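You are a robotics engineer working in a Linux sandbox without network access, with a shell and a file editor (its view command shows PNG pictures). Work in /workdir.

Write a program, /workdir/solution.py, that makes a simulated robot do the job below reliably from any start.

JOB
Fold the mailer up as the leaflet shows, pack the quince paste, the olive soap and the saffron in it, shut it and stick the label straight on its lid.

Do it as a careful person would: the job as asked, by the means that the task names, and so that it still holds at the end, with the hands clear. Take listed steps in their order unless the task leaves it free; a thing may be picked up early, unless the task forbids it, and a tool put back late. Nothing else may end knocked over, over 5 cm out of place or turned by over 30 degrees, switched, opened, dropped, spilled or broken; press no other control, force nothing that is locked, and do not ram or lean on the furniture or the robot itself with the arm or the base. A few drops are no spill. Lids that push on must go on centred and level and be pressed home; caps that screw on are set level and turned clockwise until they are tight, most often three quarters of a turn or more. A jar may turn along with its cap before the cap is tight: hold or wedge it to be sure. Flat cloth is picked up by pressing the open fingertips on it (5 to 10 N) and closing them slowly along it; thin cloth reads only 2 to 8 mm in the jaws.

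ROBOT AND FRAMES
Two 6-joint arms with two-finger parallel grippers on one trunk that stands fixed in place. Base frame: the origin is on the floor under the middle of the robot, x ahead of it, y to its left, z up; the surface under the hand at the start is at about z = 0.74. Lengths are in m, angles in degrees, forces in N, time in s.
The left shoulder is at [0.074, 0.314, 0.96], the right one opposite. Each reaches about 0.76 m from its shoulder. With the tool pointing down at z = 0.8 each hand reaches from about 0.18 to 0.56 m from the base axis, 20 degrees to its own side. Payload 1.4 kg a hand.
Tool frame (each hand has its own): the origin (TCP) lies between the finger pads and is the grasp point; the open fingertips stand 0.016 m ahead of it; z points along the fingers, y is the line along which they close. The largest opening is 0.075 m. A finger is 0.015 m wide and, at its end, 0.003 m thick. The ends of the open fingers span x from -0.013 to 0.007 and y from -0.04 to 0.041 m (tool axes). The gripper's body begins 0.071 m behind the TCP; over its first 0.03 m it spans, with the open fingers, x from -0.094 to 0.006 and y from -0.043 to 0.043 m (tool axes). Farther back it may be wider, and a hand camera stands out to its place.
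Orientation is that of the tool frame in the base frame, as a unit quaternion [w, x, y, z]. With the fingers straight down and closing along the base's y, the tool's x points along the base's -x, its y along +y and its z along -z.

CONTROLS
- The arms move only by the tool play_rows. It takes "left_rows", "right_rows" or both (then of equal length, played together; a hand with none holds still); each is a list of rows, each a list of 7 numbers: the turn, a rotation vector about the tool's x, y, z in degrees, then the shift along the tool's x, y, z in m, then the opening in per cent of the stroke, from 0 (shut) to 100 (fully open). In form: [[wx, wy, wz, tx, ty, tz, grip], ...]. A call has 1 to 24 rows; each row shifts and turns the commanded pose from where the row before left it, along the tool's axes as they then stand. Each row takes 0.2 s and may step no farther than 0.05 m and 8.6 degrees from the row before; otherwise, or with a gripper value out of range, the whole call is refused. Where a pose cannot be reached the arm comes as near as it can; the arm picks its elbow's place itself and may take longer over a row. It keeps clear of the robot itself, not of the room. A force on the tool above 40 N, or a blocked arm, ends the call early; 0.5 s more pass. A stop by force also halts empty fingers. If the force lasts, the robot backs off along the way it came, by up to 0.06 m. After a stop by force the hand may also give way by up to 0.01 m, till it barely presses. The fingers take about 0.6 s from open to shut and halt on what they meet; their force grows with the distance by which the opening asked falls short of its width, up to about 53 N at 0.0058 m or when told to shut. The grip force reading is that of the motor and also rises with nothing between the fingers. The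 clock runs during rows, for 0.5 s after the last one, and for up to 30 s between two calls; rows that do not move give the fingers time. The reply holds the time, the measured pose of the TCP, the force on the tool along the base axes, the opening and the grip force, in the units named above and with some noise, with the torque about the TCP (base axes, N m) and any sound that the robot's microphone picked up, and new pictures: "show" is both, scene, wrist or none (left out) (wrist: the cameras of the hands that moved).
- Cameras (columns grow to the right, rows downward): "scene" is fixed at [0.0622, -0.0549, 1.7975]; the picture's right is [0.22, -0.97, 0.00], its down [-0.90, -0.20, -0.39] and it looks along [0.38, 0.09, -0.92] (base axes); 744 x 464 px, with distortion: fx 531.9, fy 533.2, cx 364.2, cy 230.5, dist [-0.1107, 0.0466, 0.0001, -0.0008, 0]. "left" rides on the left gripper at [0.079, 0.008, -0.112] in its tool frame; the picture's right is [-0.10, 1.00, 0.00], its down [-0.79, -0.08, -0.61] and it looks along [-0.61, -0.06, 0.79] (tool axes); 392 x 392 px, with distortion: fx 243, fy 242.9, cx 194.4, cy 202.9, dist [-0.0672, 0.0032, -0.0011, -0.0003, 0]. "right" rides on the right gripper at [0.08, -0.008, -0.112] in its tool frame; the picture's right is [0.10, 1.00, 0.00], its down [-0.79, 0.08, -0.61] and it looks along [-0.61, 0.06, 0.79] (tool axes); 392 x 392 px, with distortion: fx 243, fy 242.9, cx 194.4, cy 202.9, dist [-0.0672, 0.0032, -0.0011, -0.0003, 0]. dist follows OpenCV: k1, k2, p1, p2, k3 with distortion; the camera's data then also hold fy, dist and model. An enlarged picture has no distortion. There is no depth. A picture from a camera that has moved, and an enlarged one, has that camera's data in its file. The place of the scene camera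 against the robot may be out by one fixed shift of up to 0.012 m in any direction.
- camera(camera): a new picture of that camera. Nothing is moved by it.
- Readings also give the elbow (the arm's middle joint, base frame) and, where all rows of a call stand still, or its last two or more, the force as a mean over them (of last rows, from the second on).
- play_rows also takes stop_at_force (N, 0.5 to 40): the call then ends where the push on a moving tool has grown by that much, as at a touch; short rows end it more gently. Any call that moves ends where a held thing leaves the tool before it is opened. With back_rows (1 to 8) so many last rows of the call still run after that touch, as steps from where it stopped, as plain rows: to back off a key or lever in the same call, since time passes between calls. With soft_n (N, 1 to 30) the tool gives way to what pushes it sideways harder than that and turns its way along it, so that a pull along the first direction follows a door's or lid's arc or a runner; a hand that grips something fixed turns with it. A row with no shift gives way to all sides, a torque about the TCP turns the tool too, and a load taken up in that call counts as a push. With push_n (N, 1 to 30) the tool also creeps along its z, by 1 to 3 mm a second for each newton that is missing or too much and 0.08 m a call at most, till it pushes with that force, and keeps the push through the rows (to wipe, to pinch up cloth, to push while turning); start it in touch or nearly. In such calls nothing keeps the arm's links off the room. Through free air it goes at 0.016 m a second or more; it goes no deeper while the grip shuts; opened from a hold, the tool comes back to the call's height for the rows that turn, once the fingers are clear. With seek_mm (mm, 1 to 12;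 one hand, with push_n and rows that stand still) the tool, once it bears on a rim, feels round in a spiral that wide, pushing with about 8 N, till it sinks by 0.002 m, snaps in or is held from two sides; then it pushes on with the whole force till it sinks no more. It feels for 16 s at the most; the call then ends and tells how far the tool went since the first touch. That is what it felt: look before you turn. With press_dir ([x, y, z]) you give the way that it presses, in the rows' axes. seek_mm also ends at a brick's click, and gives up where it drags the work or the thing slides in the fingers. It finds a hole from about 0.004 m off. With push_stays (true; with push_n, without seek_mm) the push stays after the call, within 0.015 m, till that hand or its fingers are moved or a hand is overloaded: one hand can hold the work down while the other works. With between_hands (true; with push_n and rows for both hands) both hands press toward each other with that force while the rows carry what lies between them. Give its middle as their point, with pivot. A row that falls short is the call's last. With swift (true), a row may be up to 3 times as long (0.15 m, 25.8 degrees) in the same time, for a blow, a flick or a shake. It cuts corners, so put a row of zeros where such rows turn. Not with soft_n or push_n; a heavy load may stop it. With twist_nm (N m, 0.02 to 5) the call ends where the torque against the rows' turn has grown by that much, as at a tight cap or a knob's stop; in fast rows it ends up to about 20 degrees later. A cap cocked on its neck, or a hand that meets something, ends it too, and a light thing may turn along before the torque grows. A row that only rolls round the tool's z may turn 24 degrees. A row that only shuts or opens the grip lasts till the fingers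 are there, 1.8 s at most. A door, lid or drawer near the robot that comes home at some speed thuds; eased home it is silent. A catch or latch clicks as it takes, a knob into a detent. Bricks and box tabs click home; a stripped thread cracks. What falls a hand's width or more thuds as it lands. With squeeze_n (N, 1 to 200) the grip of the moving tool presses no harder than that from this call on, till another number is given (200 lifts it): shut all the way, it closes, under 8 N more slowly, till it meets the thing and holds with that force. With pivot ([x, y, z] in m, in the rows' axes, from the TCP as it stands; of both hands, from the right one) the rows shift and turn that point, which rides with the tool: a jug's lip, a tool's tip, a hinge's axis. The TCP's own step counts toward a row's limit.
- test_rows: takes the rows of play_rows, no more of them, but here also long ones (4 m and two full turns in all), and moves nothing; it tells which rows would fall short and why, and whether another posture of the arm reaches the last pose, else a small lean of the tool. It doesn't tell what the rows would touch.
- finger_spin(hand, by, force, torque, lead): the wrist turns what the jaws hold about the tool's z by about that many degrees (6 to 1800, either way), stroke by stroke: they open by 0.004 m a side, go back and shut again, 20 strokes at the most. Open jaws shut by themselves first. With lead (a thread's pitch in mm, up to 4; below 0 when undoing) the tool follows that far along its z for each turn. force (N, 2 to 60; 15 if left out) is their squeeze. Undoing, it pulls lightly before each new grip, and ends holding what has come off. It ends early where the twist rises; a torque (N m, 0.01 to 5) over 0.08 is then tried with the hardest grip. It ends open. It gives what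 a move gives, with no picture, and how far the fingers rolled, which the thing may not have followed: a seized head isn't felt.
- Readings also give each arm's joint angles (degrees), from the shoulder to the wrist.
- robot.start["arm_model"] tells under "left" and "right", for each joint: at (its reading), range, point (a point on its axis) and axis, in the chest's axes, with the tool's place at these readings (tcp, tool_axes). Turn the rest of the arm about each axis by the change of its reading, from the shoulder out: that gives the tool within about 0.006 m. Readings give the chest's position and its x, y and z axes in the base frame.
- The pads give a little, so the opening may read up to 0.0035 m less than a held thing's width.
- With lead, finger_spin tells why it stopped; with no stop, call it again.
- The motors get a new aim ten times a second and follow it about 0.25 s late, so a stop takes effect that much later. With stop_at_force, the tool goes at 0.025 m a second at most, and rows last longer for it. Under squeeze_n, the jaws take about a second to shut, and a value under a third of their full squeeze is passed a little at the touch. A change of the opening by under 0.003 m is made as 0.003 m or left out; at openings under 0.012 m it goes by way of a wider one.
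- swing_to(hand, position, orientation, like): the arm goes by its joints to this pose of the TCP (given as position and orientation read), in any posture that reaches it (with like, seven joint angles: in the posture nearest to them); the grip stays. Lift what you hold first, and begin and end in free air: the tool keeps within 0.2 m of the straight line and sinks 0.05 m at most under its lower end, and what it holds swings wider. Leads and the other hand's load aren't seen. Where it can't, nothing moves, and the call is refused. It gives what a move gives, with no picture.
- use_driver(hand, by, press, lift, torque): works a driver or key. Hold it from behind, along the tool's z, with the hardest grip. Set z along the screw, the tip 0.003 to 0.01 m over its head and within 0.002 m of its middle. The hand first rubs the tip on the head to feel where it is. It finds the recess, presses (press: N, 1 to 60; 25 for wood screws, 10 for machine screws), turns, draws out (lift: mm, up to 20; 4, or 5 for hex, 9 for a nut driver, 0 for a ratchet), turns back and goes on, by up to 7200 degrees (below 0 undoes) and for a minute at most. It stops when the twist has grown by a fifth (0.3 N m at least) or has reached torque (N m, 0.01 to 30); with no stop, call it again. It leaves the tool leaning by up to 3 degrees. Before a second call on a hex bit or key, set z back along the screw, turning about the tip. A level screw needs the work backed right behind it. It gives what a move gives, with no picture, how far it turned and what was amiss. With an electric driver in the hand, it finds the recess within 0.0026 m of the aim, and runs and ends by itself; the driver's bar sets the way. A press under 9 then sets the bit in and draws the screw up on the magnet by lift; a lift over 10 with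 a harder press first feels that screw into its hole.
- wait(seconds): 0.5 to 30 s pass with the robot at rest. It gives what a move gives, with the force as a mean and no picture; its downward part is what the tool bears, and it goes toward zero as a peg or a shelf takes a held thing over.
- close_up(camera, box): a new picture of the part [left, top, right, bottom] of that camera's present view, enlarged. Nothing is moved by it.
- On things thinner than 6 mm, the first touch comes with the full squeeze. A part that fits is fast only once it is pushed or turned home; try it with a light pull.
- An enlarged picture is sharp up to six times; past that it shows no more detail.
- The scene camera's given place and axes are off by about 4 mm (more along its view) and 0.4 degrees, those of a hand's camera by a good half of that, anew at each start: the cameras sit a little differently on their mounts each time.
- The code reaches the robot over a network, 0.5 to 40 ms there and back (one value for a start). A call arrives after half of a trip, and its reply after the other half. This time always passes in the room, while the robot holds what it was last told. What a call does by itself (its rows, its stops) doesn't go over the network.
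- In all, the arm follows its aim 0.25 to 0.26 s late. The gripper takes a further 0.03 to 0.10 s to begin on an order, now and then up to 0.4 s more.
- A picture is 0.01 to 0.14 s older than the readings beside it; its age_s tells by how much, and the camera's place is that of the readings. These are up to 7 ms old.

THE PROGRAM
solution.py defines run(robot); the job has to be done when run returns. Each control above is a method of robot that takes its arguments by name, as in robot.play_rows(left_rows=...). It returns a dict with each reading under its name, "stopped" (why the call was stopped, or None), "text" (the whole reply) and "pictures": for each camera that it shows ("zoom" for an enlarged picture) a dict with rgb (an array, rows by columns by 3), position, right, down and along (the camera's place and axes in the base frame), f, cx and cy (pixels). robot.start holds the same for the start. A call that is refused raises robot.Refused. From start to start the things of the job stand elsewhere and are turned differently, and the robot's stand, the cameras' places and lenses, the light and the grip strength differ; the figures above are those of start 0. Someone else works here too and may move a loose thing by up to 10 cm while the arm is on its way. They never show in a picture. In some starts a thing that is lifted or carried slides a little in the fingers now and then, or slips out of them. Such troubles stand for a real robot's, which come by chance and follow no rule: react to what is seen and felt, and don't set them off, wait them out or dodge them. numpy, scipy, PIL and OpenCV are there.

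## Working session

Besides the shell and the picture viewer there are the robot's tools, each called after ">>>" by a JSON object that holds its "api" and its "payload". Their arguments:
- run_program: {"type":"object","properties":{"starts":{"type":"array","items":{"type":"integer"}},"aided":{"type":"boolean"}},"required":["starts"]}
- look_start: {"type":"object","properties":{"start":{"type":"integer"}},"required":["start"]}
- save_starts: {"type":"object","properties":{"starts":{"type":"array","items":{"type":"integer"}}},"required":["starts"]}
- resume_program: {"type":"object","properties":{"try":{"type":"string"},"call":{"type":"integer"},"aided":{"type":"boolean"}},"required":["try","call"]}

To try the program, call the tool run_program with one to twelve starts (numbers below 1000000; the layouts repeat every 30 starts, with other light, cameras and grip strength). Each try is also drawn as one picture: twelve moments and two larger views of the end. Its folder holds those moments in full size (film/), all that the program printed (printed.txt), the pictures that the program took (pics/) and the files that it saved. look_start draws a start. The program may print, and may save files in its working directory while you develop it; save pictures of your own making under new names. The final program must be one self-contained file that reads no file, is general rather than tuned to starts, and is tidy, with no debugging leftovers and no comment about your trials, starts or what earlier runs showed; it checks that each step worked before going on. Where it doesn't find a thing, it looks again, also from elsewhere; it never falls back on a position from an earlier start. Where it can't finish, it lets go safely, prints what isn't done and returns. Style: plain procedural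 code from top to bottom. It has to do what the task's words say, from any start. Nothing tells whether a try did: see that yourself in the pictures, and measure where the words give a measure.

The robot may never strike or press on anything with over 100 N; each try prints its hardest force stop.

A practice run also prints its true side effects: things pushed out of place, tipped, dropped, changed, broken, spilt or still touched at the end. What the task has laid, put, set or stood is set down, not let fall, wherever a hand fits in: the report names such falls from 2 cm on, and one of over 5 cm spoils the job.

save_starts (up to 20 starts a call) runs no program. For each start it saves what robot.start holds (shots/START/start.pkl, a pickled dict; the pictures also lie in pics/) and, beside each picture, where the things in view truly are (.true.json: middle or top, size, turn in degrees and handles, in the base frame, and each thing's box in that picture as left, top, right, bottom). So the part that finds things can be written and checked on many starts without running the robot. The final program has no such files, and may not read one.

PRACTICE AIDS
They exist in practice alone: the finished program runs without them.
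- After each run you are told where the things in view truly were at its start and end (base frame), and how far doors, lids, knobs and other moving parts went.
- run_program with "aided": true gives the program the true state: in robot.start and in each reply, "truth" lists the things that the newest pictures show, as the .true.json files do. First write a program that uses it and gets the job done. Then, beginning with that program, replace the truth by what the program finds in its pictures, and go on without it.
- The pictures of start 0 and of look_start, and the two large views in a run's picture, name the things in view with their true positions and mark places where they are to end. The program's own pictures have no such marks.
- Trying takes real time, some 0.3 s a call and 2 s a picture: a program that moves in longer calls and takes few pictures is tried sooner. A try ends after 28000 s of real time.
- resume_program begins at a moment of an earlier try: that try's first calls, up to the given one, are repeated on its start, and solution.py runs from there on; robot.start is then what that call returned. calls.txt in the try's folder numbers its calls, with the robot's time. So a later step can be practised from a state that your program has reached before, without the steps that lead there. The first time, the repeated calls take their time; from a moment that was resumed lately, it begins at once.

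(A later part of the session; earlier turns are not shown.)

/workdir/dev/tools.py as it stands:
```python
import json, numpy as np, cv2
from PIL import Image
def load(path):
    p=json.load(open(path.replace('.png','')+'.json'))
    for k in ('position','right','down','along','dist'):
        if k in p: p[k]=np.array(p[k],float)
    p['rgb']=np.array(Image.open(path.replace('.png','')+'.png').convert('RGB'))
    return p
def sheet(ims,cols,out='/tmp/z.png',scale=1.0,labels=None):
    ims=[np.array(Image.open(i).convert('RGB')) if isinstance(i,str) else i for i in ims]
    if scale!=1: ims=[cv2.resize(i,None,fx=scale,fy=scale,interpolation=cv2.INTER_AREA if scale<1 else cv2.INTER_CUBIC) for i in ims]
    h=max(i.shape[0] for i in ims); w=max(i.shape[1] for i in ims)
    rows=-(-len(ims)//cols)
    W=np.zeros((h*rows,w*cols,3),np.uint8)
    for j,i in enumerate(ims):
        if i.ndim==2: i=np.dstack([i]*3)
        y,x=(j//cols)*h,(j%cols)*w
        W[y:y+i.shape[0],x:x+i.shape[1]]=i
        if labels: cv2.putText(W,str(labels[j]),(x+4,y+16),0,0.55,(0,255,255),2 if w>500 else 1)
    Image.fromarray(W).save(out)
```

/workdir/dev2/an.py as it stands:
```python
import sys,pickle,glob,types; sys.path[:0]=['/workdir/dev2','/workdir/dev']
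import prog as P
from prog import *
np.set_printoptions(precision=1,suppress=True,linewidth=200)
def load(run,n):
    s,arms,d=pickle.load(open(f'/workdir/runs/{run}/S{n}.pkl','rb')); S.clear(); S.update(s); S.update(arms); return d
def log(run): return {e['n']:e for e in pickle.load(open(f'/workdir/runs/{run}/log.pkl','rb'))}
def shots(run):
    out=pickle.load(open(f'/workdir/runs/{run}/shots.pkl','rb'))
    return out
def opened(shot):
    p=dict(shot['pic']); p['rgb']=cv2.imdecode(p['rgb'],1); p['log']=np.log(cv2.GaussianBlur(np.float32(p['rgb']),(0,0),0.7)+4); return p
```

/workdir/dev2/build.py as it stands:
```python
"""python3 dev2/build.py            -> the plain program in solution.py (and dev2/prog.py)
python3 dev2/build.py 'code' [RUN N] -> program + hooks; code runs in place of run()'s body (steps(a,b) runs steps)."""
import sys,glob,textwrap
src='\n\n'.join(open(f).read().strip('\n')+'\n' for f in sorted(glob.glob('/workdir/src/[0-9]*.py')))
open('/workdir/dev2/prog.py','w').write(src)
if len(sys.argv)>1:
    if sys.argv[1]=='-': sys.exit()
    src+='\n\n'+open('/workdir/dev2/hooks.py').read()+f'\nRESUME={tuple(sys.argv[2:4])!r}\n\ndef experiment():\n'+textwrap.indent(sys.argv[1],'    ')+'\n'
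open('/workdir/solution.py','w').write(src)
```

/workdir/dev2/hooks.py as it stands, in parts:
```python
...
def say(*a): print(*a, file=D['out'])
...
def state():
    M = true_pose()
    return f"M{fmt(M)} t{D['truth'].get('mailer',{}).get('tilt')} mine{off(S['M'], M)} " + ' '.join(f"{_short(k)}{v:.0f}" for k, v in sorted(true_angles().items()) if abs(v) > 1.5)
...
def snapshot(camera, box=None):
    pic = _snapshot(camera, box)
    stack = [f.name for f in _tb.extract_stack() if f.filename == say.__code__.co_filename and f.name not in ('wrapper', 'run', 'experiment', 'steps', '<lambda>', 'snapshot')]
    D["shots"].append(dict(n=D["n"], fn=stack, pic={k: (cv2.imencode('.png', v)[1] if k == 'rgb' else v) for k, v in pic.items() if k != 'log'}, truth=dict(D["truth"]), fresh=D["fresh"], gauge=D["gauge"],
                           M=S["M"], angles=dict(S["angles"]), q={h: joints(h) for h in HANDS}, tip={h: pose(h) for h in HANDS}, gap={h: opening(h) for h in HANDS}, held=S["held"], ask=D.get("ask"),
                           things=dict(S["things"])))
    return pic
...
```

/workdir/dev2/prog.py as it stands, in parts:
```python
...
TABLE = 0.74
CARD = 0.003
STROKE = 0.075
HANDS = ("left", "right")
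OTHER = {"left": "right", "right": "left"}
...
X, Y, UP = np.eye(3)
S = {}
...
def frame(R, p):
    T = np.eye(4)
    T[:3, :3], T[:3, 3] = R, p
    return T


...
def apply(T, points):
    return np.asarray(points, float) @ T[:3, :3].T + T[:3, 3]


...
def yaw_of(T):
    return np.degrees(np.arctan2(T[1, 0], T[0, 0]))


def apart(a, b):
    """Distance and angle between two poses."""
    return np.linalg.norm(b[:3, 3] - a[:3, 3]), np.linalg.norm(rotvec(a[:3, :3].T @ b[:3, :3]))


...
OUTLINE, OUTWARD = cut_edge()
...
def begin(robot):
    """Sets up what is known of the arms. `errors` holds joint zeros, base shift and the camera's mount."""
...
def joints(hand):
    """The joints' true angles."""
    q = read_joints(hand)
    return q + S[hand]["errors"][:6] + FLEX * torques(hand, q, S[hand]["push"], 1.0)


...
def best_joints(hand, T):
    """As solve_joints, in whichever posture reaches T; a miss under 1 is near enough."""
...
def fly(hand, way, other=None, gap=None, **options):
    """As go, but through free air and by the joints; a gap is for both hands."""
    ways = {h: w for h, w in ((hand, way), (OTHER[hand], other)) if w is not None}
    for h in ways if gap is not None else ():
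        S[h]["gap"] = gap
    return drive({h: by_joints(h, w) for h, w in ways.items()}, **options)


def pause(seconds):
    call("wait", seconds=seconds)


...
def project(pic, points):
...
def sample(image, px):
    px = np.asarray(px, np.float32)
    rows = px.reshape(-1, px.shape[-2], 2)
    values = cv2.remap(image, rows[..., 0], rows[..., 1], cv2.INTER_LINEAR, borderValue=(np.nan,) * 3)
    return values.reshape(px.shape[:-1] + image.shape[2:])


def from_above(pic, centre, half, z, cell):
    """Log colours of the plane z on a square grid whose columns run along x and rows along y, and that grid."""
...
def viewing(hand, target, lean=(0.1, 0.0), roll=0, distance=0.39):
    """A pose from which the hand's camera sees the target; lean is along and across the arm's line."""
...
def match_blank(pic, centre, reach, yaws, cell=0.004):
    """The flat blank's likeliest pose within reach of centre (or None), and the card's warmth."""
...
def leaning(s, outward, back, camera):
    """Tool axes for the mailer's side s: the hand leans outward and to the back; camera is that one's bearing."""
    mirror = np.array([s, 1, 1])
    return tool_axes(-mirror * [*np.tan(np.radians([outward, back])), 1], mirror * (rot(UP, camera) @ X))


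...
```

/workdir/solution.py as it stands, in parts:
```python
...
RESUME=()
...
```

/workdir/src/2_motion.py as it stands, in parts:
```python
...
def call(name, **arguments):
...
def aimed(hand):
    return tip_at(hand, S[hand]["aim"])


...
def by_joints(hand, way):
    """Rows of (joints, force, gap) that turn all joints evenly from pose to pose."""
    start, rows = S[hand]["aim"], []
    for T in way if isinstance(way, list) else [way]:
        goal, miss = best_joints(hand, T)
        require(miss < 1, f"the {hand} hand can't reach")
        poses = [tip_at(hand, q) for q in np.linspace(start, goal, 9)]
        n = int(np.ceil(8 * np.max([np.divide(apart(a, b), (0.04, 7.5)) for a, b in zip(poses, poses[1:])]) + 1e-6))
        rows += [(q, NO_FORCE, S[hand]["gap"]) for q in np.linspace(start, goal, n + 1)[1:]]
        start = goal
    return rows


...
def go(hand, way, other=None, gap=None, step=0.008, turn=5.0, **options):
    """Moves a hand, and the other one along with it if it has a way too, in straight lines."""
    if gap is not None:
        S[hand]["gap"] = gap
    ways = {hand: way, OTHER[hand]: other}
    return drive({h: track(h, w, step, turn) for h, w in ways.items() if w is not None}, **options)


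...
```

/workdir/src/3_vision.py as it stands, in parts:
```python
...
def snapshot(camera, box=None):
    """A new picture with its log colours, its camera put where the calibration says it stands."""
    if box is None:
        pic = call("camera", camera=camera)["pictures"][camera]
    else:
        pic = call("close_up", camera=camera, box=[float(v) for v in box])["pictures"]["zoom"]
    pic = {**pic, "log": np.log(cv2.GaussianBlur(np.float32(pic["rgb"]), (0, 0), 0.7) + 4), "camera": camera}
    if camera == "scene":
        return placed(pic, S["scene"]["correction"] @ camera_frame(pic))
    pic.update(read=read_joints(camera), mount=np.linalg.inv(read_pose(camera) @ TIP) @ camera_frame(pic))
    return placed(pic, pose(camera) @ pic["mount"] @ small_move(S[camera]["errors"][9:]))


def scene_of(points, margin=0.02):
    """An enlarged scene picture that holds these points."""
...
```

```bash
cd /workdir; cat > /tmp/e.txt <<'EOF'
for tgt in ([0.085,0,0],[0.226,0,0]):
    t=apply(S["M"],tgt)
    hand="right" if tgt[0]<0.1 else "left"
    t=t if hand=="right" else apply(S["M"],[-0.226,0,0]) if False else t
    for hand in ("right",):
        T=viewing(hand,t,(0.0,0.0),0,0.2)
        say(best_joints(hand,T)[1])
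        if best_joints(hand,T)[1]>1: T=viewing(hand,t,(0.1,0.0),0,0.25)
        fly(hand,T,gap=STROKE,hold=1)
        pic=snapshot(hand); px=project(pic,t)
        h=75
        z=snapshot(hand,[max(px[0]-h,0),max(px[1]-h,0),min(px[0]+h,391),min(px[1]+h,391)])
        log,grid=from_above(z,t[:2],0.06,TABLE+CARD,0.0002)
        im=np.uint8(np.clip(np.nan_to_num(np.exp(log)-4),0,255))
        R=S["M"]
        u=np.arange(-0.025,0.025,0.0001); v=np.arange(-0.06,0.06,0.0001)
        g=np.stack(np.broadcast_arrays(tgt[0]+u[:,None],v[None,:],CARD/2),-1)
        im=sample(np.float32(z["rgb"]),project(z,apply(S["M"],g)))
        cv2.imwrite(f"ortho{int(tgt[0]*1000)}.png",np.uint8(np.nan_to_num(im))[...,::-1])
EOF
python3 dev2/build.py "$(cat /tmp/e.txt)" 076_start10 134
```

```text
(no output)
```

>>> {"api": "resume_program", "payload": {"try": "076_start10", "call": 134, "aided": true}}

```text
start 10: the program crashed; ended at 266 s after 0 calls; force stops 0; side effects: none; picture: runs/079_start10/film.png
truly, at the start (base frame, m): mailer middle [0.517, 0.128, 0.741], turned 13.0 degrees; quince paste middle [0.433, 0.536, 0.749], turned 103.0 degrees; mailer inside top [0.516, 0.132, 0.743], turned 13.0 degrees; olive soap middle [0.586, 0.528, 0.749], turned -175.0 degrees; saffron middle [0.407, -0.254, 0.748], turned -112.0 degrees; label middle [0.505, -0.18, 0.815], turned -90.0 degrees; mailer left inner wall middle [0.325, 0.085, 0.741], turned to 0.0 degrees (shut 90.0, open 0.0); mailer left wall top middle [0.359, 0.092, 0.741], turned to 0.0 degrees (shut 90.0, open 0.0); mailer left lid wing middle [0.376, 0.272, 0.741], turned to 0.0 degrees (shut 90.0, open 0.0); mailer left front ear middle [0.425, 0.02, 0.741], turned to -0.0 degrees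 (shut 90.0, open 0.0); mailer left back ear middle [0.387, 0.186, 0.741], turned to 0.0 degrees (shut 90.0, open 0.0); mailer left outer wall middle [0.394, 0.1, 0.741], turned to -0.0 degrees (shut 90.0, open 0.0); mailer lid middle [0.479, 0.295, 0.741], turned to -0.0 degrees (shut 90.0, open 0.0); mailer tuck flap middle [0.462, 0.374, 0.741], turned to -0.0 degrees (shut 90.0, open 0.0); mailer back wall middle [0.498, 0.212, 0.741], turned to -0.0 degrees (shut 90.0, open 0.0); mailer front wall middle [0.536, 0.044, 0.741], turned to 0.0 degrees (shut 90.0, open 0.0)
truly, at the end (base frame, m): mailer middle [0.402, 0.104, 0.742], turned 5.0 degrees; quince paste middle [0.433, 0.536, 0.749], turned 103.0 degrees; mailer inside top [0.401, 0.108, 0.743], turned 5.0 degrees; olive soap middle [0.586, 0.528, 0.749], turned -175.0 degrees; saffron middle [0.407, -0.254, 0.748], turned -112.0 degrees; label middle [0.505, -0.18, 0.815], turned -90.0 degrees; mailer tuck flap middle [0.381, 0.356, 0.742], turned to 0.0 degrees (shut 90.0, open 0.0); mailer left lid wing middle [0.282, 0.266, 0.742], turned to 0.0 degrees (shut 90.0, open 0.0); mailer lid middle [0.387, 0.275, 0.742], turned to 0.0 degrees (shut 90.0, open 0.0); mailer left back ear middle [0.281, 0.179, 0.742], turned to 0.1 degrees (shut 90.0, open 0.0); mailer back wall middle [0.394, 0.19, 0.742], turned to -0.0 degrees (shut 90.0, open 0.0); mailer right lid wing middle [0.493, 0.284, 0.742], turned to 0.0 degrees (shut 90.0, open 0.0)
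truly, parts that move: mailer left inner wall turns from 90 (shut) to 0 (open) degrees: 0 at the start, 0 to 0 on the way, 0 at the end; mailer left wall top turns from 90 (shut) to 0 (open) degrees: 0 at the start, 0 to 0 on the way, 0 at the end; mailer left lid wing turns from 90 (shut) to 0 (open) degrees: 0 at the start, 0 to 0 on the way, 0 at the end; mailer left front ear turns from 90 (shut) to 0 (open) degrees: -0 at the start, -0 to 0.1 on the way, 0.1 at the end; mailer left back ear turns from 90 (shut) to 0 (open) degrees: 0 at the start, 0 to 0.1 on the way, 0.1 at the end; mailer left outer wall turns from 90 (shut) to 0 (open) degrees: -0 at the start, -0 to -0 on the way, 0 at the end; mailer lid turns from 90 (shut) to 0 (open) degrees: -0 at the start, -0 to -0 on the way, 0 at the end; mailer tuck flap turns from 90 (shut) to 0 (open) degrees: -0 at the start, -0 to -0 on the way, 0 at the end
Traceback (most recent call last):
  File "solution.py", line 1764, in run
    begin(robot)
    ~~~~~^^^^^^^
  File "solution.py", line 236, in begin
    S["scene"] = {**robot.start["pictures"]["scene"], "correction": np.eye(4)}
                    ~~~~~~~~~~~~~~~~~~~~~~~^^^^^^^^^
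KeyError: 'scene'
```

```bash
cd /workdir; python3 - <<'EOF'
import re
p='dev2/hooks.py'; s=open(p).read()
s=s.replace("""    begin(robot)
    if RESUME:
""","""    if not RESUME: begin(robot)
    else:
        S["robot"] = robot
""")
open(p,'w').write(s)
EOF
python3 dev2/build.py "$(cat /tmp/e.txt)" 076_start10 134
```

```text
(no output)
```

>>> {"api": "resume_program", "payload": {"try": "076_start10", "call": 134, "aided": true}}

```text
start 10: the program ran to its end; ended at 274 s after 7 calls; force stops 0; side effects: none; picture: runs/080_start10/film.png
truly, at the start (base frame, m): mailer middle [0.517, 0.128, 0.741], turned 13.0 degrees; quince paste middle [0.433, 0.536, 0.749], turned 103.0 degrees; mailer inside top [0.516, 0.132, 0.743], turned 13.0 degrees; olive soap middle [0.586, 0.528, 0.749], turned -175.0 degrees; saffron middle [0.407, -0.254, 0.748], turned -112.0 degrees; label middle [0.505, -0.18, 0.815], turned -90.0 degrees; mailer left inner wall middle [0.325, 0.085, 0.741], turned to 0.0 degrees (shut 90.0, open 0.0); mailer left wall top middle [0.359, 0.092, 0.741], turned to 0.0 degrees (shut 90.0, open 0.0); mailer left lid wing middle [0.376, 0.272, 0.741], turned to 0.0 degrees (shut 90.0, open 0.0); mailer left front ear middle [0.425, 0.02, 0.741], turned to -0.0 degrees (shut 90.0, open 0.0); mailer left back ear middle [0.387, 0.186, 0.741], turned to 0.0 degrees (shut 90.0, open 0.0); mailer left outer wall middle [0.394, 0.1, 0.741], turned to -0.0 degrees (shut 90.0, open 0.0); mailer lid middle [0.479, 0.295, 0.741], turned to -0.0 degrees (shut 90.0, open 0.0); mailer tuck flap middle [0.462, 0.374, 0.741], turned to -0.0 degrees (shut 90.0, open 0.0); mailer back wall middle [0.498, 0.212, 0.741],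 turned to -0.0 degrees (shut 90.0, open 0.0); mailer front wall middle [0.536, 0.044, 0.741], turned to 0.0 degrees (shut 90.0, open 0.0)
truly, at the end (base frame, m): mailer middle [0.402, 0.104, 0.742], turned 5.0 degrees; quince paste middle [0.433, 0.536, 0.749], turned 103.0 degrees; mailer inside top [0.401, 0.108, 0.743], turned 5.0 degrees; olive soap middle [0.586, 0.528, 0.749], turned -175.0 degrees; saffron middle [0.407, -0.254, 0.748], turned -112.0 degrees; label middle [0.505, -0.18, 0.815], turned -90.0 degrees; mailer right inner wall middle [0.598, 0.12, 0.742], turned to 0.0 degrees (shut 90.0, open 0.0); mailer right wall top middle [0.563, 0.117, 0.742], turned to 0.0 degrees (shut 90.0, open 0.0); mailer right outer wall middle [0.527, 0.114, 0.742], turned to 0.0 degrees (shut 90.0, open 0.0); mailer right front ear middle [0.522, 0.029, 0.742], turned to 0.0 degrees (shut 90.0, open 0.0); mailer right back ear middle [0.508, 0.198, 0.742], turned to 0.1 degrees (shut 90.0, open 0.0); mailer front wall middle [0.409, 0.018, 0.742], turned to -0.0 degrees (shut 90.0, open 0.0); mailer right lid wing middle [0.493, 0.284, 0.742], turned to 0.0 degrees (shut 90.0, open 0.0); mailer back wall middle [0.394, 0.19, 0.742], turned to -0.0 degrees (shut 90.0, open 0.0); leaflet middle [0.859, 0.15, 0.873], turned -90.0 degrees; mailer lid middle [0.387, 0.275, 0.742], turned to 0.0 degrees (shut 90.0, open 0.0)
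truly, parts that move: mailer left inner wall turns from 90 (shut) to 0 (open) degrees: 0 at the start, 0 to 0 on the way, 0 at the end; mailer left wall top turns from 90 (shut) to 0 (open) degrees: 0 at the start, 0 to 0 on the way, 0 at the end; mailer left lid wing turns from 90 (shut) to 0 (open) degrees: 0 at the start, 0 to 0 on the way, 0 at the end; mailer left front ear turns from 90 (shut) to 0 (open) degrees: -0 at the start, -0 to 0.1 on the way, 0.1 at the end; mailer left back ear turns from 90 (shut) to 0 (open) degrees: 0 at the start, 0 to 0.1 on the way, 0.1 at the end; mailer left outer wall turns from 90 (shut) to 0 (open) degrees: -0 at the start, -0 to -0 on the way, 0 at the end; mailer lid turns from 90 (shut) to 0 (open) degrees: -0 at the start, -0 to -0 on the way, 0 at the end; mailer tuck flap turns from 90 (shut) to 0 (open) degrees: -0 at the start, -0 to -0 on the way, 0 at the end
```

```bash
cd /workdir; cat runs/080_start10/log.txt | cut -c1-200; python3 -c "
import sys; sys.path.insert(0,'dev')
from tools import *
sheet(['runs/080_start10/ortho85.png','runs/080_start10/ortho226.png'],1,scale=0.9)"
```

```text
0.00074624272965798
0.4977503053396421
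== end @141 274s real 9s cpu 1s M(414,102,4.8) t0 mine[0.6,-0.5,0.2] 
```

View /tmp/z.png

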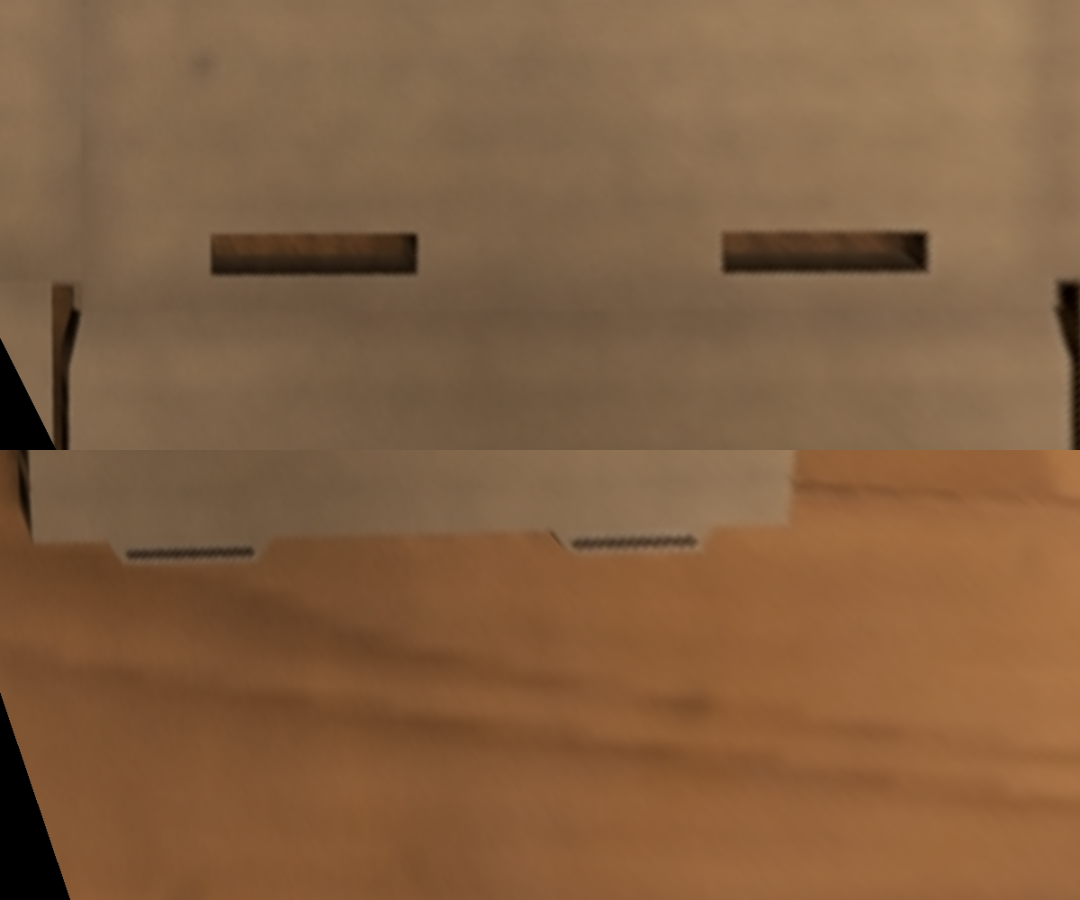

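```bash
cd /workdir; cut -c1-200 runs/080_start10/calls_log.txt; cat runs/080_start10/calls.txt | tail -8 | cut -c1-200; ls runs/080_start10/pics; cat runs/080_start10/pics/*zoom.json; python3 - <<'EOF'
import sys; sys.path[:0]=['dev2','dev']
from an import *
from tools import sheet
sh=shots('080_start10'); ims=[]
for s in sh:
    p=opened(s); im=p['rgb'].copy()
    for q in project(p,apply(s['M'],OUTLINE)):
        if np.all(np.abs(q)<2000): cv2.circle(im,tuple(np.int32(q)),2,(0,255,0),-1)
    ims.append(im); print(s['fn'],im.shape,s['q']['right'])
sheet(ims,4)
EOF
```

```text
135 271s :0 |r p[80,-46,66] e[-1,3,3] F[-3,-1,0] g74 |M(414,102,4.8) t0 mine[0.6,-0.5,0.2] 
136 272s :0 |r p[65,-11,53] e[-1,4,2] F[-5,-4,0] g74 |M(414,102,4.8) t0 mine[0.6,-0.5,0.2] 
139 274s :0 |r p[199,-18,41] e[2,0,-4] F[3,3,-2] g74 |M(414,102,4.8) t0 mine[0.6,-0.5,0.2] 
134 265.8 s close_up
135 271.2 s play_rows
136 272.1 s play_rows
137 272.1 s camera
138 272.1 s close_up
139 273.8 s play_rows
140 273.9 s camera
141 273.9 s close_up
166_zoom.json
166_zoom.png
169_right.json
169_right.png
170_zoom.json
170_zoom.png
172_right.json
172_right.png
173_zoom.json
173_zoom.png
{"position": [0.1586, 0.0918, 2.1769], "right": [0.2744, -0.9616, 0.0], "down": [-0.9244, -0.2638, -0.2755], "along": [0.2649, 0.0756, -0.9613], "f": 1269.7, "cx": 385.5, "cy": 88.0, "age_s": 0.053}{"position": [0.3801, 0.0021, 0.8776], "right": [-0.7402, 0.672, -0.0229], "down": [0.299, 0.3595, 0.8839], "along": [0.6022, 0.6474, -0.467], "f": 616.8, "cx": 203.2, "cy": 367.5, "age_s": 0.04}{"position": [0.4867, 0.0078, 0.8248], "right": [-0.6416, 0.7655, -0.0482], "down": [0.112, 0.1556, 0.9815], "along": [0.7589, 0.6244, -0.1855], "f": 617.1, "cx": 184.4, "cy": 363.5, "age_s": 0.023}[] (392, 392, 3) [43.9 60.3 53.6 40.8 89.8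  0.8]
[] (392, 392, 3) [43.9 60.3 53.6 40.8 89.8  0.8]
[] (392, 392, 3) [36.3 81.9 20.6 35.2 89.9  0.3]
[] (392, 392, 3) [36.3 81.9 20.6 35.2 89.9  0.3]
```

View /tmp/z.png

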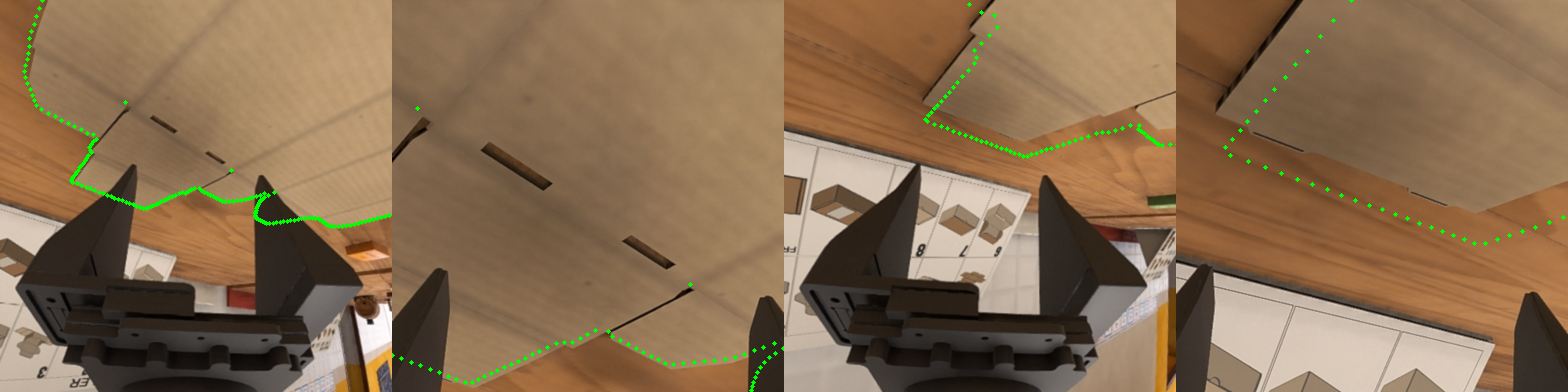

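```bash
cd /workdir; cat > /tmp/e.txt <<'EOF'
hand="right"
def chk(tag):
    pic=snapshot(hand)
    M, card = match_blank(pic, S["M"][:2, 3], 0.06, yaw_of(S["M"]) + np.arange(-9, 10, 3))
    say(tag, np.round(joints(hand)), pic["age_s"] if "age_s" in pic else '', np.round(S["reply"]["right_ft_force"]))
for tgt,lean,d in (([0.085,0,0],0,0.2),([0.226,0,0],0.1,0.25),([0.226,0,0],0.1,0.3),([0.226,0,0],0.1,0.25),([0.15,0,0],0.3,0.3)):
    T=viewing(hand,apply(S["M"],tgt),(lean,0.0),0,d)
    if best_joints(hand,T)[1]>1: continue
    fly(hand,T,gap=STROKE,hold=1); chk("a"); pause(1.5); chk("b")
EOF
python3 dev2/build.py "$(cat /tmp/e.txt)" 076_start10 134
```

```text
(no output)
```

>>> {"api": "resume_program", "payload": {"try": "076_start10", "call": 134, "aided": true}}

```text
start 10: the program ran to its end; ended at 288 s after 21 calls; force stops 0; side effects: none; picture: runs/081_start10/film.png
truly, at the start (base frame, m): mailer middle [0.517, 0.128, 0.741], turned 13.0 degrees; quince paste middle [0.433, 0.536, 0.749], turned 103.0 degrees; mailer inside top [0.516, 0.132, 0.743], turned 13.0 degrees; olive soap middle [0.586, 0.528, 0.749], turned -175.0 degrees; saffron middle [0.407, -0.254, 0.748], turned -112.0 degrees; label middle [0.505, -0.18, 0.815], turned -90.0 degrees; mailer left inner wall middle [0.325, 0.085, 0.741], turned to 0.0 degrees (shut 90.0, open 0.0); mailer left wall top middle [0.359, 0.092, 0.741], turned to 0.0 degrees (shut 90.0, open 0.0); mailer left lid wing middle [0.376, 0.272, 0.741], turned to 0.0 degrees (shut 90.0, open 0.0); mailer left front ear middle [0.425, 0.02, 0.741], turned to -0.0 degrees (shut 90.0, open 0.0); mailer left back ear middle [0.387, 0.186, 0.741], turned to 0.0 degrees (shut 90.0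, open 0.0); mailer left outer wall middle [0.394, 0.1, 0.741], turned to -0.0 degrees (shut 90.0, open 0.0); mailer lid middle [0.479, 0.295, 0.741], turned to -0.0 degrees (shut 90.0, open 0.0); mailer tuck flap middle [0.462, 0.374, 0.741], turned to -0.0 degrees (shut 90.0, open 0.0); mailer back wall middle [0.498, 0.212, 0.741], turned to -0.0 degrees (shut 90.0, open 0.0); mailer front wall middle [0.536, 0.044, 0.741], turned to 0.0 degrees (shut 90.0, open 0.0)
truly, at the end (base frame, m): mailer middle [0.402, 0.104, 0.742], turned 5.0 degrees; quince paste middle [0.433, 0.536, 0.749], turned 103.0 degrees; mailer inside top [0.401, 0.108, 0.743], turned 5.0 degrees; olive soap middle [0.586, 0.528, 0.749], turned -175.0 degrees; saffron middle [0.407, -0.254, 0.748], turned -112.0 degrees; label middle [0.505, -0.18, 0.815], turned -90.0 degrees; mailer front wall middle [0.409, 0.018, 0.742], turned to -0.0 degrees (shut 90.0, open 0.0); mailer right front ear middle [0.522, 0.029, 0.742], turned to 0.0 degrees (shut 90.0, open 0.0); mailer right outer wall middle [0.527, 0.114, 0.742], turned to 0.0 degrees (shut 90.0, open 0.0); mailer left front ear middle [0.295, 0.01, 0.742], turned to 0.1 degrees (shut 90.0, open 0.0); mailer right wall top middle [0.563, 0.117, 0.742], turned to 0.0 degrees (shut 90.0, open 0.0); mailer back wall middle [0.394, 0.19, 0.742], turned to -0.0 degrees (shut 90.0, open 0.0); mailer left outer wall middle [0.276, 0.093, 0.742], turned to 0.0 degrees (shut 90.0, open 0.0); mailer right inner wall middle [0.598, 0.12, 0.742], turned to 0.0 degrees (shut 90.0, open 0.0); mailer right back ear middle [0.508, 0.198, 0.742], turned to 0.1 degrees (shut 90.0, open 0.0); mailer left wall top middle [0.24, 0.09, 0.742], turned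 to 0.0 degrees (shut 90.0, open 0.0)
truly, parts that move: mailer left inner wall turns from 90 (shut) to 0 (open) degrees: 0 at the start, 0 to 0 on the way, 0 at the end; mailer left wall top turns from 90 (shut) to 0 (open) degrees: 0 at the start, 0 to 0 on the way, 0 at the end; mailer left lid wing turns from 90 (shut) to 0 (open) degrees: 0 at the start, 0 to 0 on the way, 0 at the end; mailer left front ear turns from 90 (shut) to 0 (open) degrees: -0 at the start, -0 to 0.1 on the way, 0.1 at the end; mailer left back ear turns from 90 (shut) to 0 (open) degrees: 0 at the start, 0 to 0.1 on the way, 0.1 at the end; mailer left outer wall turns from 90 (shut) to 0 (open) degrees: -0 at the start, -0 to -0 on the way, 0 at the end; mailer lid turns from 90 (shut) to 0 (open) degrees: -0 at the start, -0 to -0 on the way, 0 at the end; mailer tuck flap turns from 90 (shut) to 0 (open) degrees: -0 at the start, -0 to -0 on the way, 0 at the end
```

```bash
cd /workdir; r=$(ls runs | tail -1); cat runs/$r/log.txt | cut -c1-200; cat > /tmp/o.py <<'EOF'
import sys; sys.path[:0]=['/workdir/dev2','/workdir/dev']
from an import *
from tools import sheet
sh=shots(sys.argv[1]); ims=[]
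for s in sh:
    p=opened(s); im=p['rgb'].copy()
    for q in project(p,apply(s['M'],OUTLINE)):
        if np.all(np.abs(q)<2000): cv2.circle(im,tuple(np.int32(q)),1,(0,255,0),-1)
    ims.append(im)
sheet(ims,4)
EOF
python3 /tmp/o.py $r
```

```text
a [44. 60. 54. 40. 90.  1.] 0.024 [-4. -3. -0.]
b [44. 60. 54. 40. 90.  1.] 0.026 [-5. -3. -0.]
a [36. 59. 61. 20. 90.  1.] 0.039 [ 9.  6. -1.]
b [36. 59. 61. 20. 90.  1.] 0.042 [ 4.  4. -0.]
a [36. 46. 80. 13. 90.  1.] 0.032 [ 7.  5. -1.]
b [36. 46. 80. 13. 90.  1.] 0.025 [ 4.  3. -1.]
a [36. 58. 61. 20. 90.  1.] 0.038 [-5. -3.  0.]
b [36. 58. 61. 20. 90.  1.] 0.04 [-5. -3.  0.]
a [ 40.  32. 104.   1.  91.   1.] 0.02 [ 3.  2. -2.]
b [ 40.  32. 104.   1.  91.   1.] 0.046 [ 3.  3. -1.]
== end @155 288s real 22s cpu 1s M(414,102,4.8) t0 mine[0.6,-0.5,0.2] 
```

View /tmp/z.png

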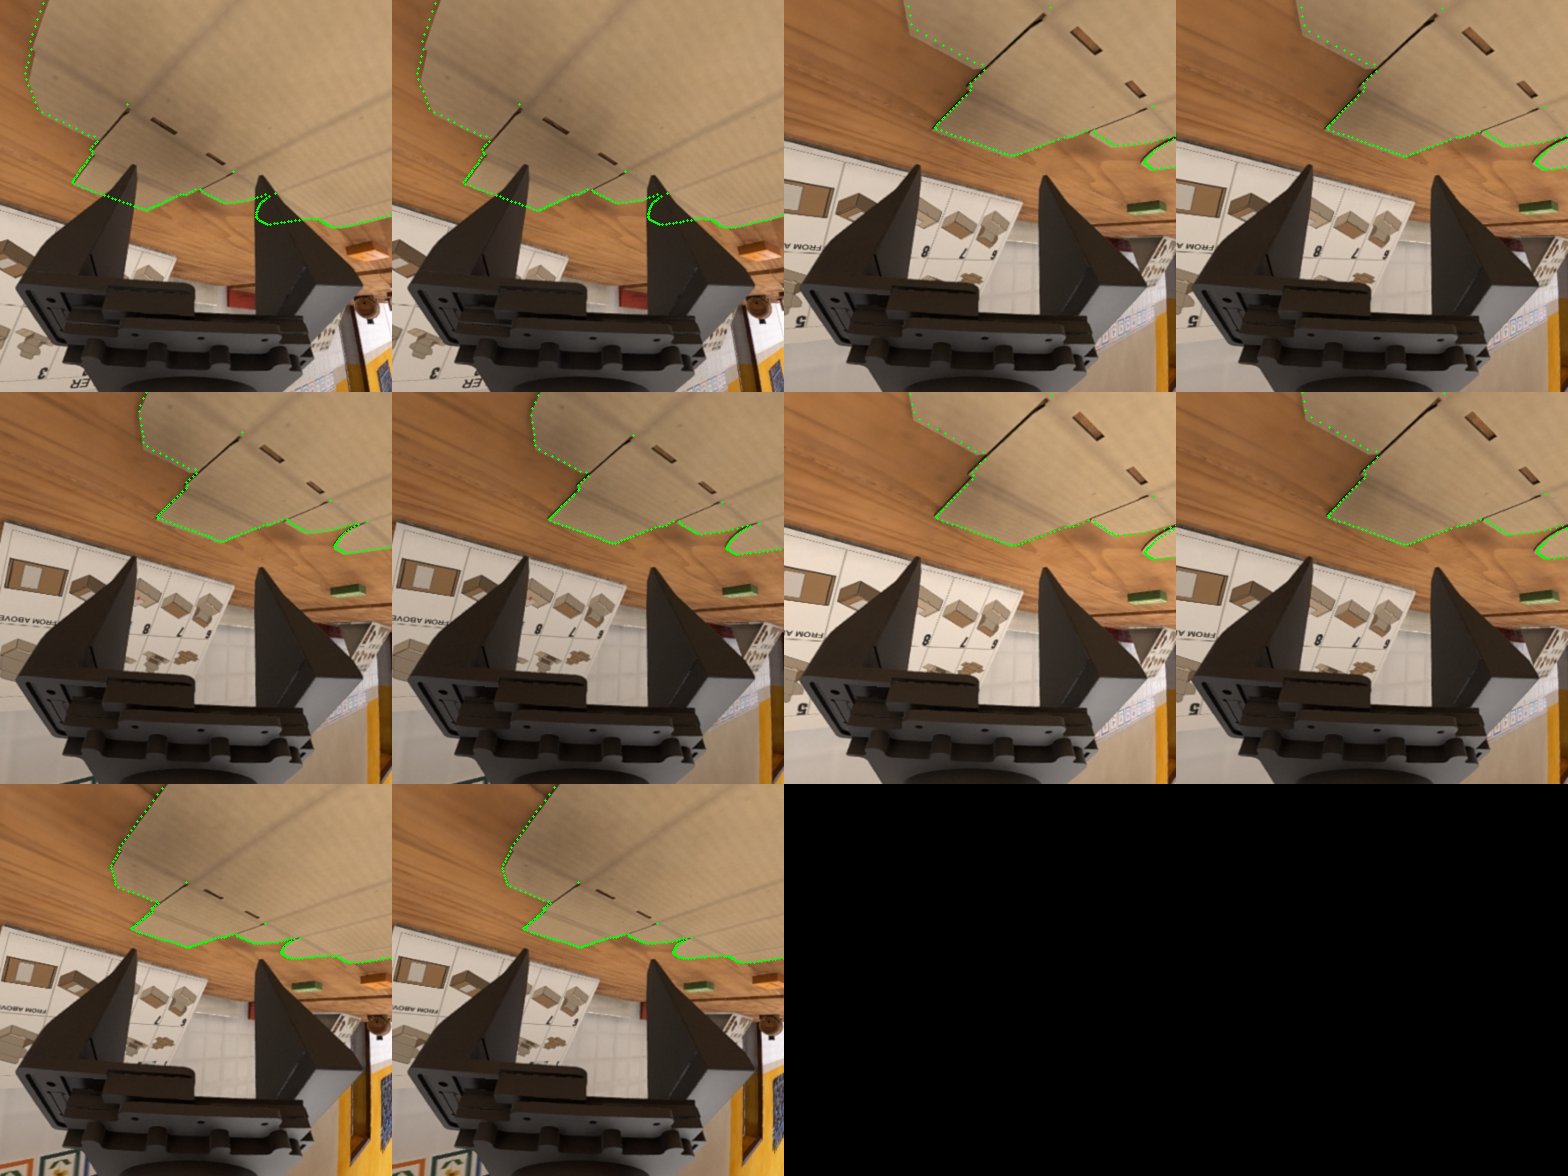

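```bash
cd /workdir; cat > /tmp/e.txt <<'EOF'
hand="right"
def chk(tag):
    pic=snapshot(hand)
    say(tag, np.round(joints(hand)), pic["age_s"], np.round(S["reply"]["right_ft_force"]), np.round(pic["position"]*1000), np.round(S["reply"]["right_joint angles"]))
fly(hand,viewing(hand,apply(S["M"],[0.085,0,0]),(0,0.0),0,0.2),gap=STROKE,hold=1)
for tgt,lean,d in (([0.226,0,0],0.0,0.2),([0.226,0,0],0.0,0.215),([0.226,0,0],0.0,0.23),([0.226,0,0],-0.25,0.3)):
    T=viewing(hand,apply(S["M"],tgt),(lean,0.0),0,d)
    if best_joints(hand,T)[1]>1: continue
    fly(hand,T,gap=STROKE,hold=1); chk("a"); pause(1.5); chk("b")
EOF
python3 dev2/build.py "$(cat /tmp/e.txt)" 076_start10 134
```

```text
(no output)
```

>>> {"api": "resume_program", "payload": {"try": "076_start10", "call": 134, "aided": true}}

```text
start 10: the program ran to its end; ended at 285 s after 18 calls; force stops 0; side effects: none; picture: runs/082_start10/film.png
truly, at the start (base frame, m): mailer middle [0.517, 0.128, 0.741], turned 13.0 degrees; quince paste middle [0.433, 0.536, 0.749], turned 103.0 degrees; mailer inside top [0.516, 0.132, 0.743], turned 13.0 degrees; olive soap middle [0.586, 0.528, 0.749], turned -175.0 degrees; saffron middle [0.407, -0.254, 0.748], turned -112.0 degrees; label middle [0.505, -0.18, 0.815], turned -90.0 degrees; mailer left inner wall middle [0.325, 0.085, 0.741], turned to 0.0 degrees (shut 90.0, open 0.0); mailer left wall top middle [0.359, 0.092, 0.741], turned to 0.0 degrees (shut 90.0, open 0.0); mailer left lid wing middle [0.376, 0.272, 0.741], turned to 0.0 degrees (shut 90.0, open 0.0); mailer left front ear middle [0.425, 0.02, 0.741], turned to -0.0 degrees (shut 90.0, open 0.0); mailer left back ear middle [0.387, 0.186, 0.741], turned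 to 0.0 degrees (shut 90.0, open 0.0); mailer left outer wall middle [0.394, 0.1, 0.741], turned to -0.0 degrees (shut 90.0, open 0.0); mailer lid middle [0.479, 0.295, 0.741], turned to -0.0 degrees (shut 90.0, open 0.0); mailer tuck flap middle [0.462, 0.374, 0.741], turned to -0.0 degrees (shut 90.0, open 0.0); mailer back wall middle [0.498, 0.212, 0.741], turned to -0.0 degrees (shut 90.0, open 0.0); mailer front wall middle [0.536, 0.044, 0.741], turned to 0.0 degrees (shut 90.0, open 0.0)
truly, at the end (base frame, m): mailer middle [0.402, 0.104, 0.742], turned 5.0 degrees; quince paste middle [0.433, 0.536, 0.749], turned 103.0 degrees; mailer inside top [0.401, 0.108, 0.743], turned 5.0 degrees; olive soap middle [0.586, 0.528, 0.749], turned -175.0 degrees; saffron middle [0.407, -0.254, 0.748], turned -112.0 degrees; label middle [0.505, -0.18, 0.815], turned -90.0 degrees; mailer right front ear middle [0.522, 0.029, 0.742], turned to 0.0 degrees (shut 90.0, open 0.0); mailer right outer wall middle [0.527, 0.114, 0.742], turned to 0.0 degrees (shut 90.0, open 0.0); mailer right wall top middle [0.563, 0.117, 0.742], turned to 0.0 degrees (shut 90.0, open 0.0); mailer right inner wall middle [0.598, 0.12, 0.742], turned to 0.0 degrees (shut 90.0, open 0.0); mailer front wall middle [0.409, 0.018, 0.742], turned to -0.0 degrees (shut 90.0, open 0.0); mailer right back ear middle [0.508, 0.198, 0.742], turned to 0.1 degrees (shut 90.0, open 0.0); mailer back wall middle [0.394, 0.19, 0.742], turned to -0.0 degrees (shut 90.0, open 0.0); label feeder middle [0.546, -0.18, 0.777], turned -90.0 degrees; mailer right lid wing middle [0.493, 0.284, 0.742], turned to 0.0 degrees (shut 90.0, open 0.0); mailer left front ear middle [0.295, 0.01, 0.742], turned to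 0.1 degrees (shut 90.0, open 0.0)
truly, parts that move: mailer left inner wall turns from 90 (shut) to 0 (open) degrees: 0 at the start, 0 to 0 on the way, 0 at the end; mailer left wall top turns from 90 (shut) to 0 (open) degrees: 0 at the start, 0 to 0 on the way, 0 at the end; mailer left lid wing turns from 90 (shut) to 0 (open) degrees: 0 at the start, 0 to 0 on the way, 0 at the end; mailer left front ear turns from 90 (shut) to 0 (open) degrees: -0 at the start, -0 to 0.1 on the way, 0.1 at the end; mailer left back ear turns from 90 (shut) to 0 (open) degrees: 0 at the start, 0 to 0.1 on the way, 0.1 at the end; mailer left outer wall turns from 90 (shut) to 0 (open) degrees: -0 at the start, -0 to -0 on the way, 0 at the end; mailer lid turns from 90 (shut) to 0 (open) degrees: -0 at the start, -0 to -0 on the way, 0 at the end; mailer tuck flap turns from 90 (shut) to 0 (open) degrees: -0 at the start, -0 to -0 on the way, 0 at the end
```

```bash
cd /workdir; r=$(ls runs | tail -1); cat runs/$r/log.txt | cut -c1-200; python3 /tmp/o.py $r
```

```text
a [36. 80. 22. 34. 90.  0.] 0.027 [2. 2. 1.] [504.  10. 833.] [36. 81.  0. 20. 36. 90.  1.]
b [36. 80. 23. 34. 90.  0.] 0.033 [1. 1. 2.] [503.   9. 831.] [36. 81.  0. 21. 36. 90.  1.]
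a [36. 79. 22. 40. 90.  0.] 0.026 [-0. -1. -1.] [493.   0. 844.] [36. 80.  0. 20. 42. 90.  1.]
b [36. 79. 22. 40. 90.  0.] 0.022 [ 0.  1. -1.] [493.   0. 845.] [36. 80.  0. 20. 42. 90.  1.]
a [36. 71. 35. 35. 90.  0.] 0.038 [-2. -2. -1.] [483.  -7. 852.] [36. 72.  0. 34. 37. 90.  1.]
b [36. 71. 35. 35. 90.  0.] 0.034 [-4. -3. -1.] [483.  -7. 852.] [36. 72.  0. 34. 37. 90.  1.]
a [36. 68. 25. 57. 90.  0.] 0.027 [ 3.  3. -0.] [456. -27. 930.] [36. 70.  0. 23. 59. 90.  1.]
b [36. 68. 25. 57. 90.  0.] 0.023 [ 3.  2. -0.] [456. -27. 930.] [36. 70.  0. 23. 59. 90.  1.]
== end @152 285s real 19s cpu 1s M(414,102,4.8) t0 mine[0.6,-0.5,0.2] 
```

View /tmp/z.png

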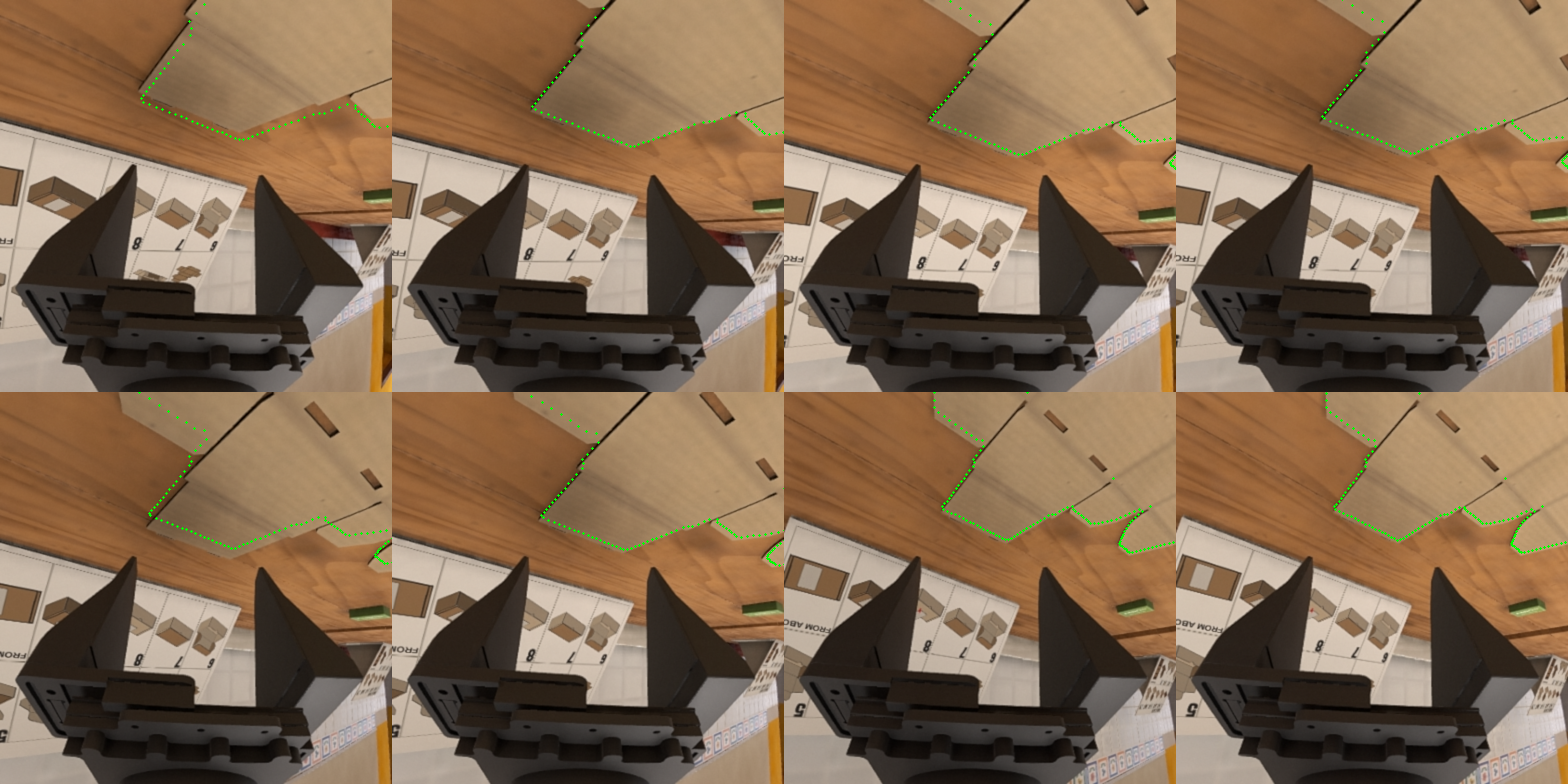

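```bash
cd /workdir
python3 - <<'EOF'
p='/workdir/src/3_vision.py'; s=open(p).read()
s=s.replace('''    if box is None:
        pic = call("camera"''','''    if box is None:
        pause(0.8)
        pic = call("camera"''')
open(p,'w').write(s)
p='/workdir/src/2_motion.py'; s=open(p).read()
s=s.replace('''        n = int(np.ceil(8 * np.max([np.divide(apart(a, b), (0.04, 7.5)) for a, b in zip(poses, poses[1:])]) + 1e-6))
''','''        n = 8 * np.max([np.divide(apart(a, b), (0.04, 7.5)) for a, b in zip(poses, poses[1:])])
        n = int(max(n, np.abs(goal - start).max() / 8)) + 1
''')
open(p,'w').write(s)
EOF
cat > /tmp/e.txt <<'EOF'
hand="right"; s=1
def jaws(z, force, gap, x=0.0895, y=-0.008):
    return S["M"] @ frame(leaning(s, 0, -26, 270), [s * x, y, z]), -force * UP, gap
def look():
    t=apply(S["M"],[(0.08,-0.045,0),(0.08,0.045,0),(0.08,0,0.02)])
    scene_of(t,0)
    for h in HANDS:
        pic=snapshot(h); px=project(pic,t).mean(0).clip(66,325); snapshot(h,np.r_[px-65,px+65])
    say(state())
look()
go(hand, jaws(0.016, 1, 0.032, 0.079), (aimed(OTHER[hand]), -12 * UP), step=0.004, hold=1)
go(hand, jaws(0.017, 0, 0.017, 0.086), step=0.0025, hold=3)
look()
go(hand, jaws(0.017, -1, 0.0), step=0.0025, hold=5, squeeze_n=5)
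look()
EOF
python3 dev2/build.py "$(cat /tmp/e.txt)" 076_start10 244
cat > /tmp/v.py <<'EOF'
"""sheet of a run's shots: /tmp/v.py run cols [indices] [width]"""
import sys; sys.path[:0]=['/workdir/dev2','/workdir/dev']
from an import *
from tools import sheet
sh=shots(sys.argv[1]); idx=eval(sys.argv[3]) if sys.argv[3:] and sys.argv[3] else range(len(sh)); w=int(sys.argv[4]) if sys.argv[4:] else 392
ims=[cv2.imdecode(sh[i]['pic']['rgb'],1) for i in idx]
sheet([cv2.resize(im,None,fx=w/im.shape[1],fy=w/im.shape[1],interpolation=cv2.INTER_AREA) for im in ims],int(sys.argv[2]),labels=[f"{i} n{sh[i]['n']} {sh[i]['pic']['camera']}" for i in idx])
EOF
```

```text
(no output)
```

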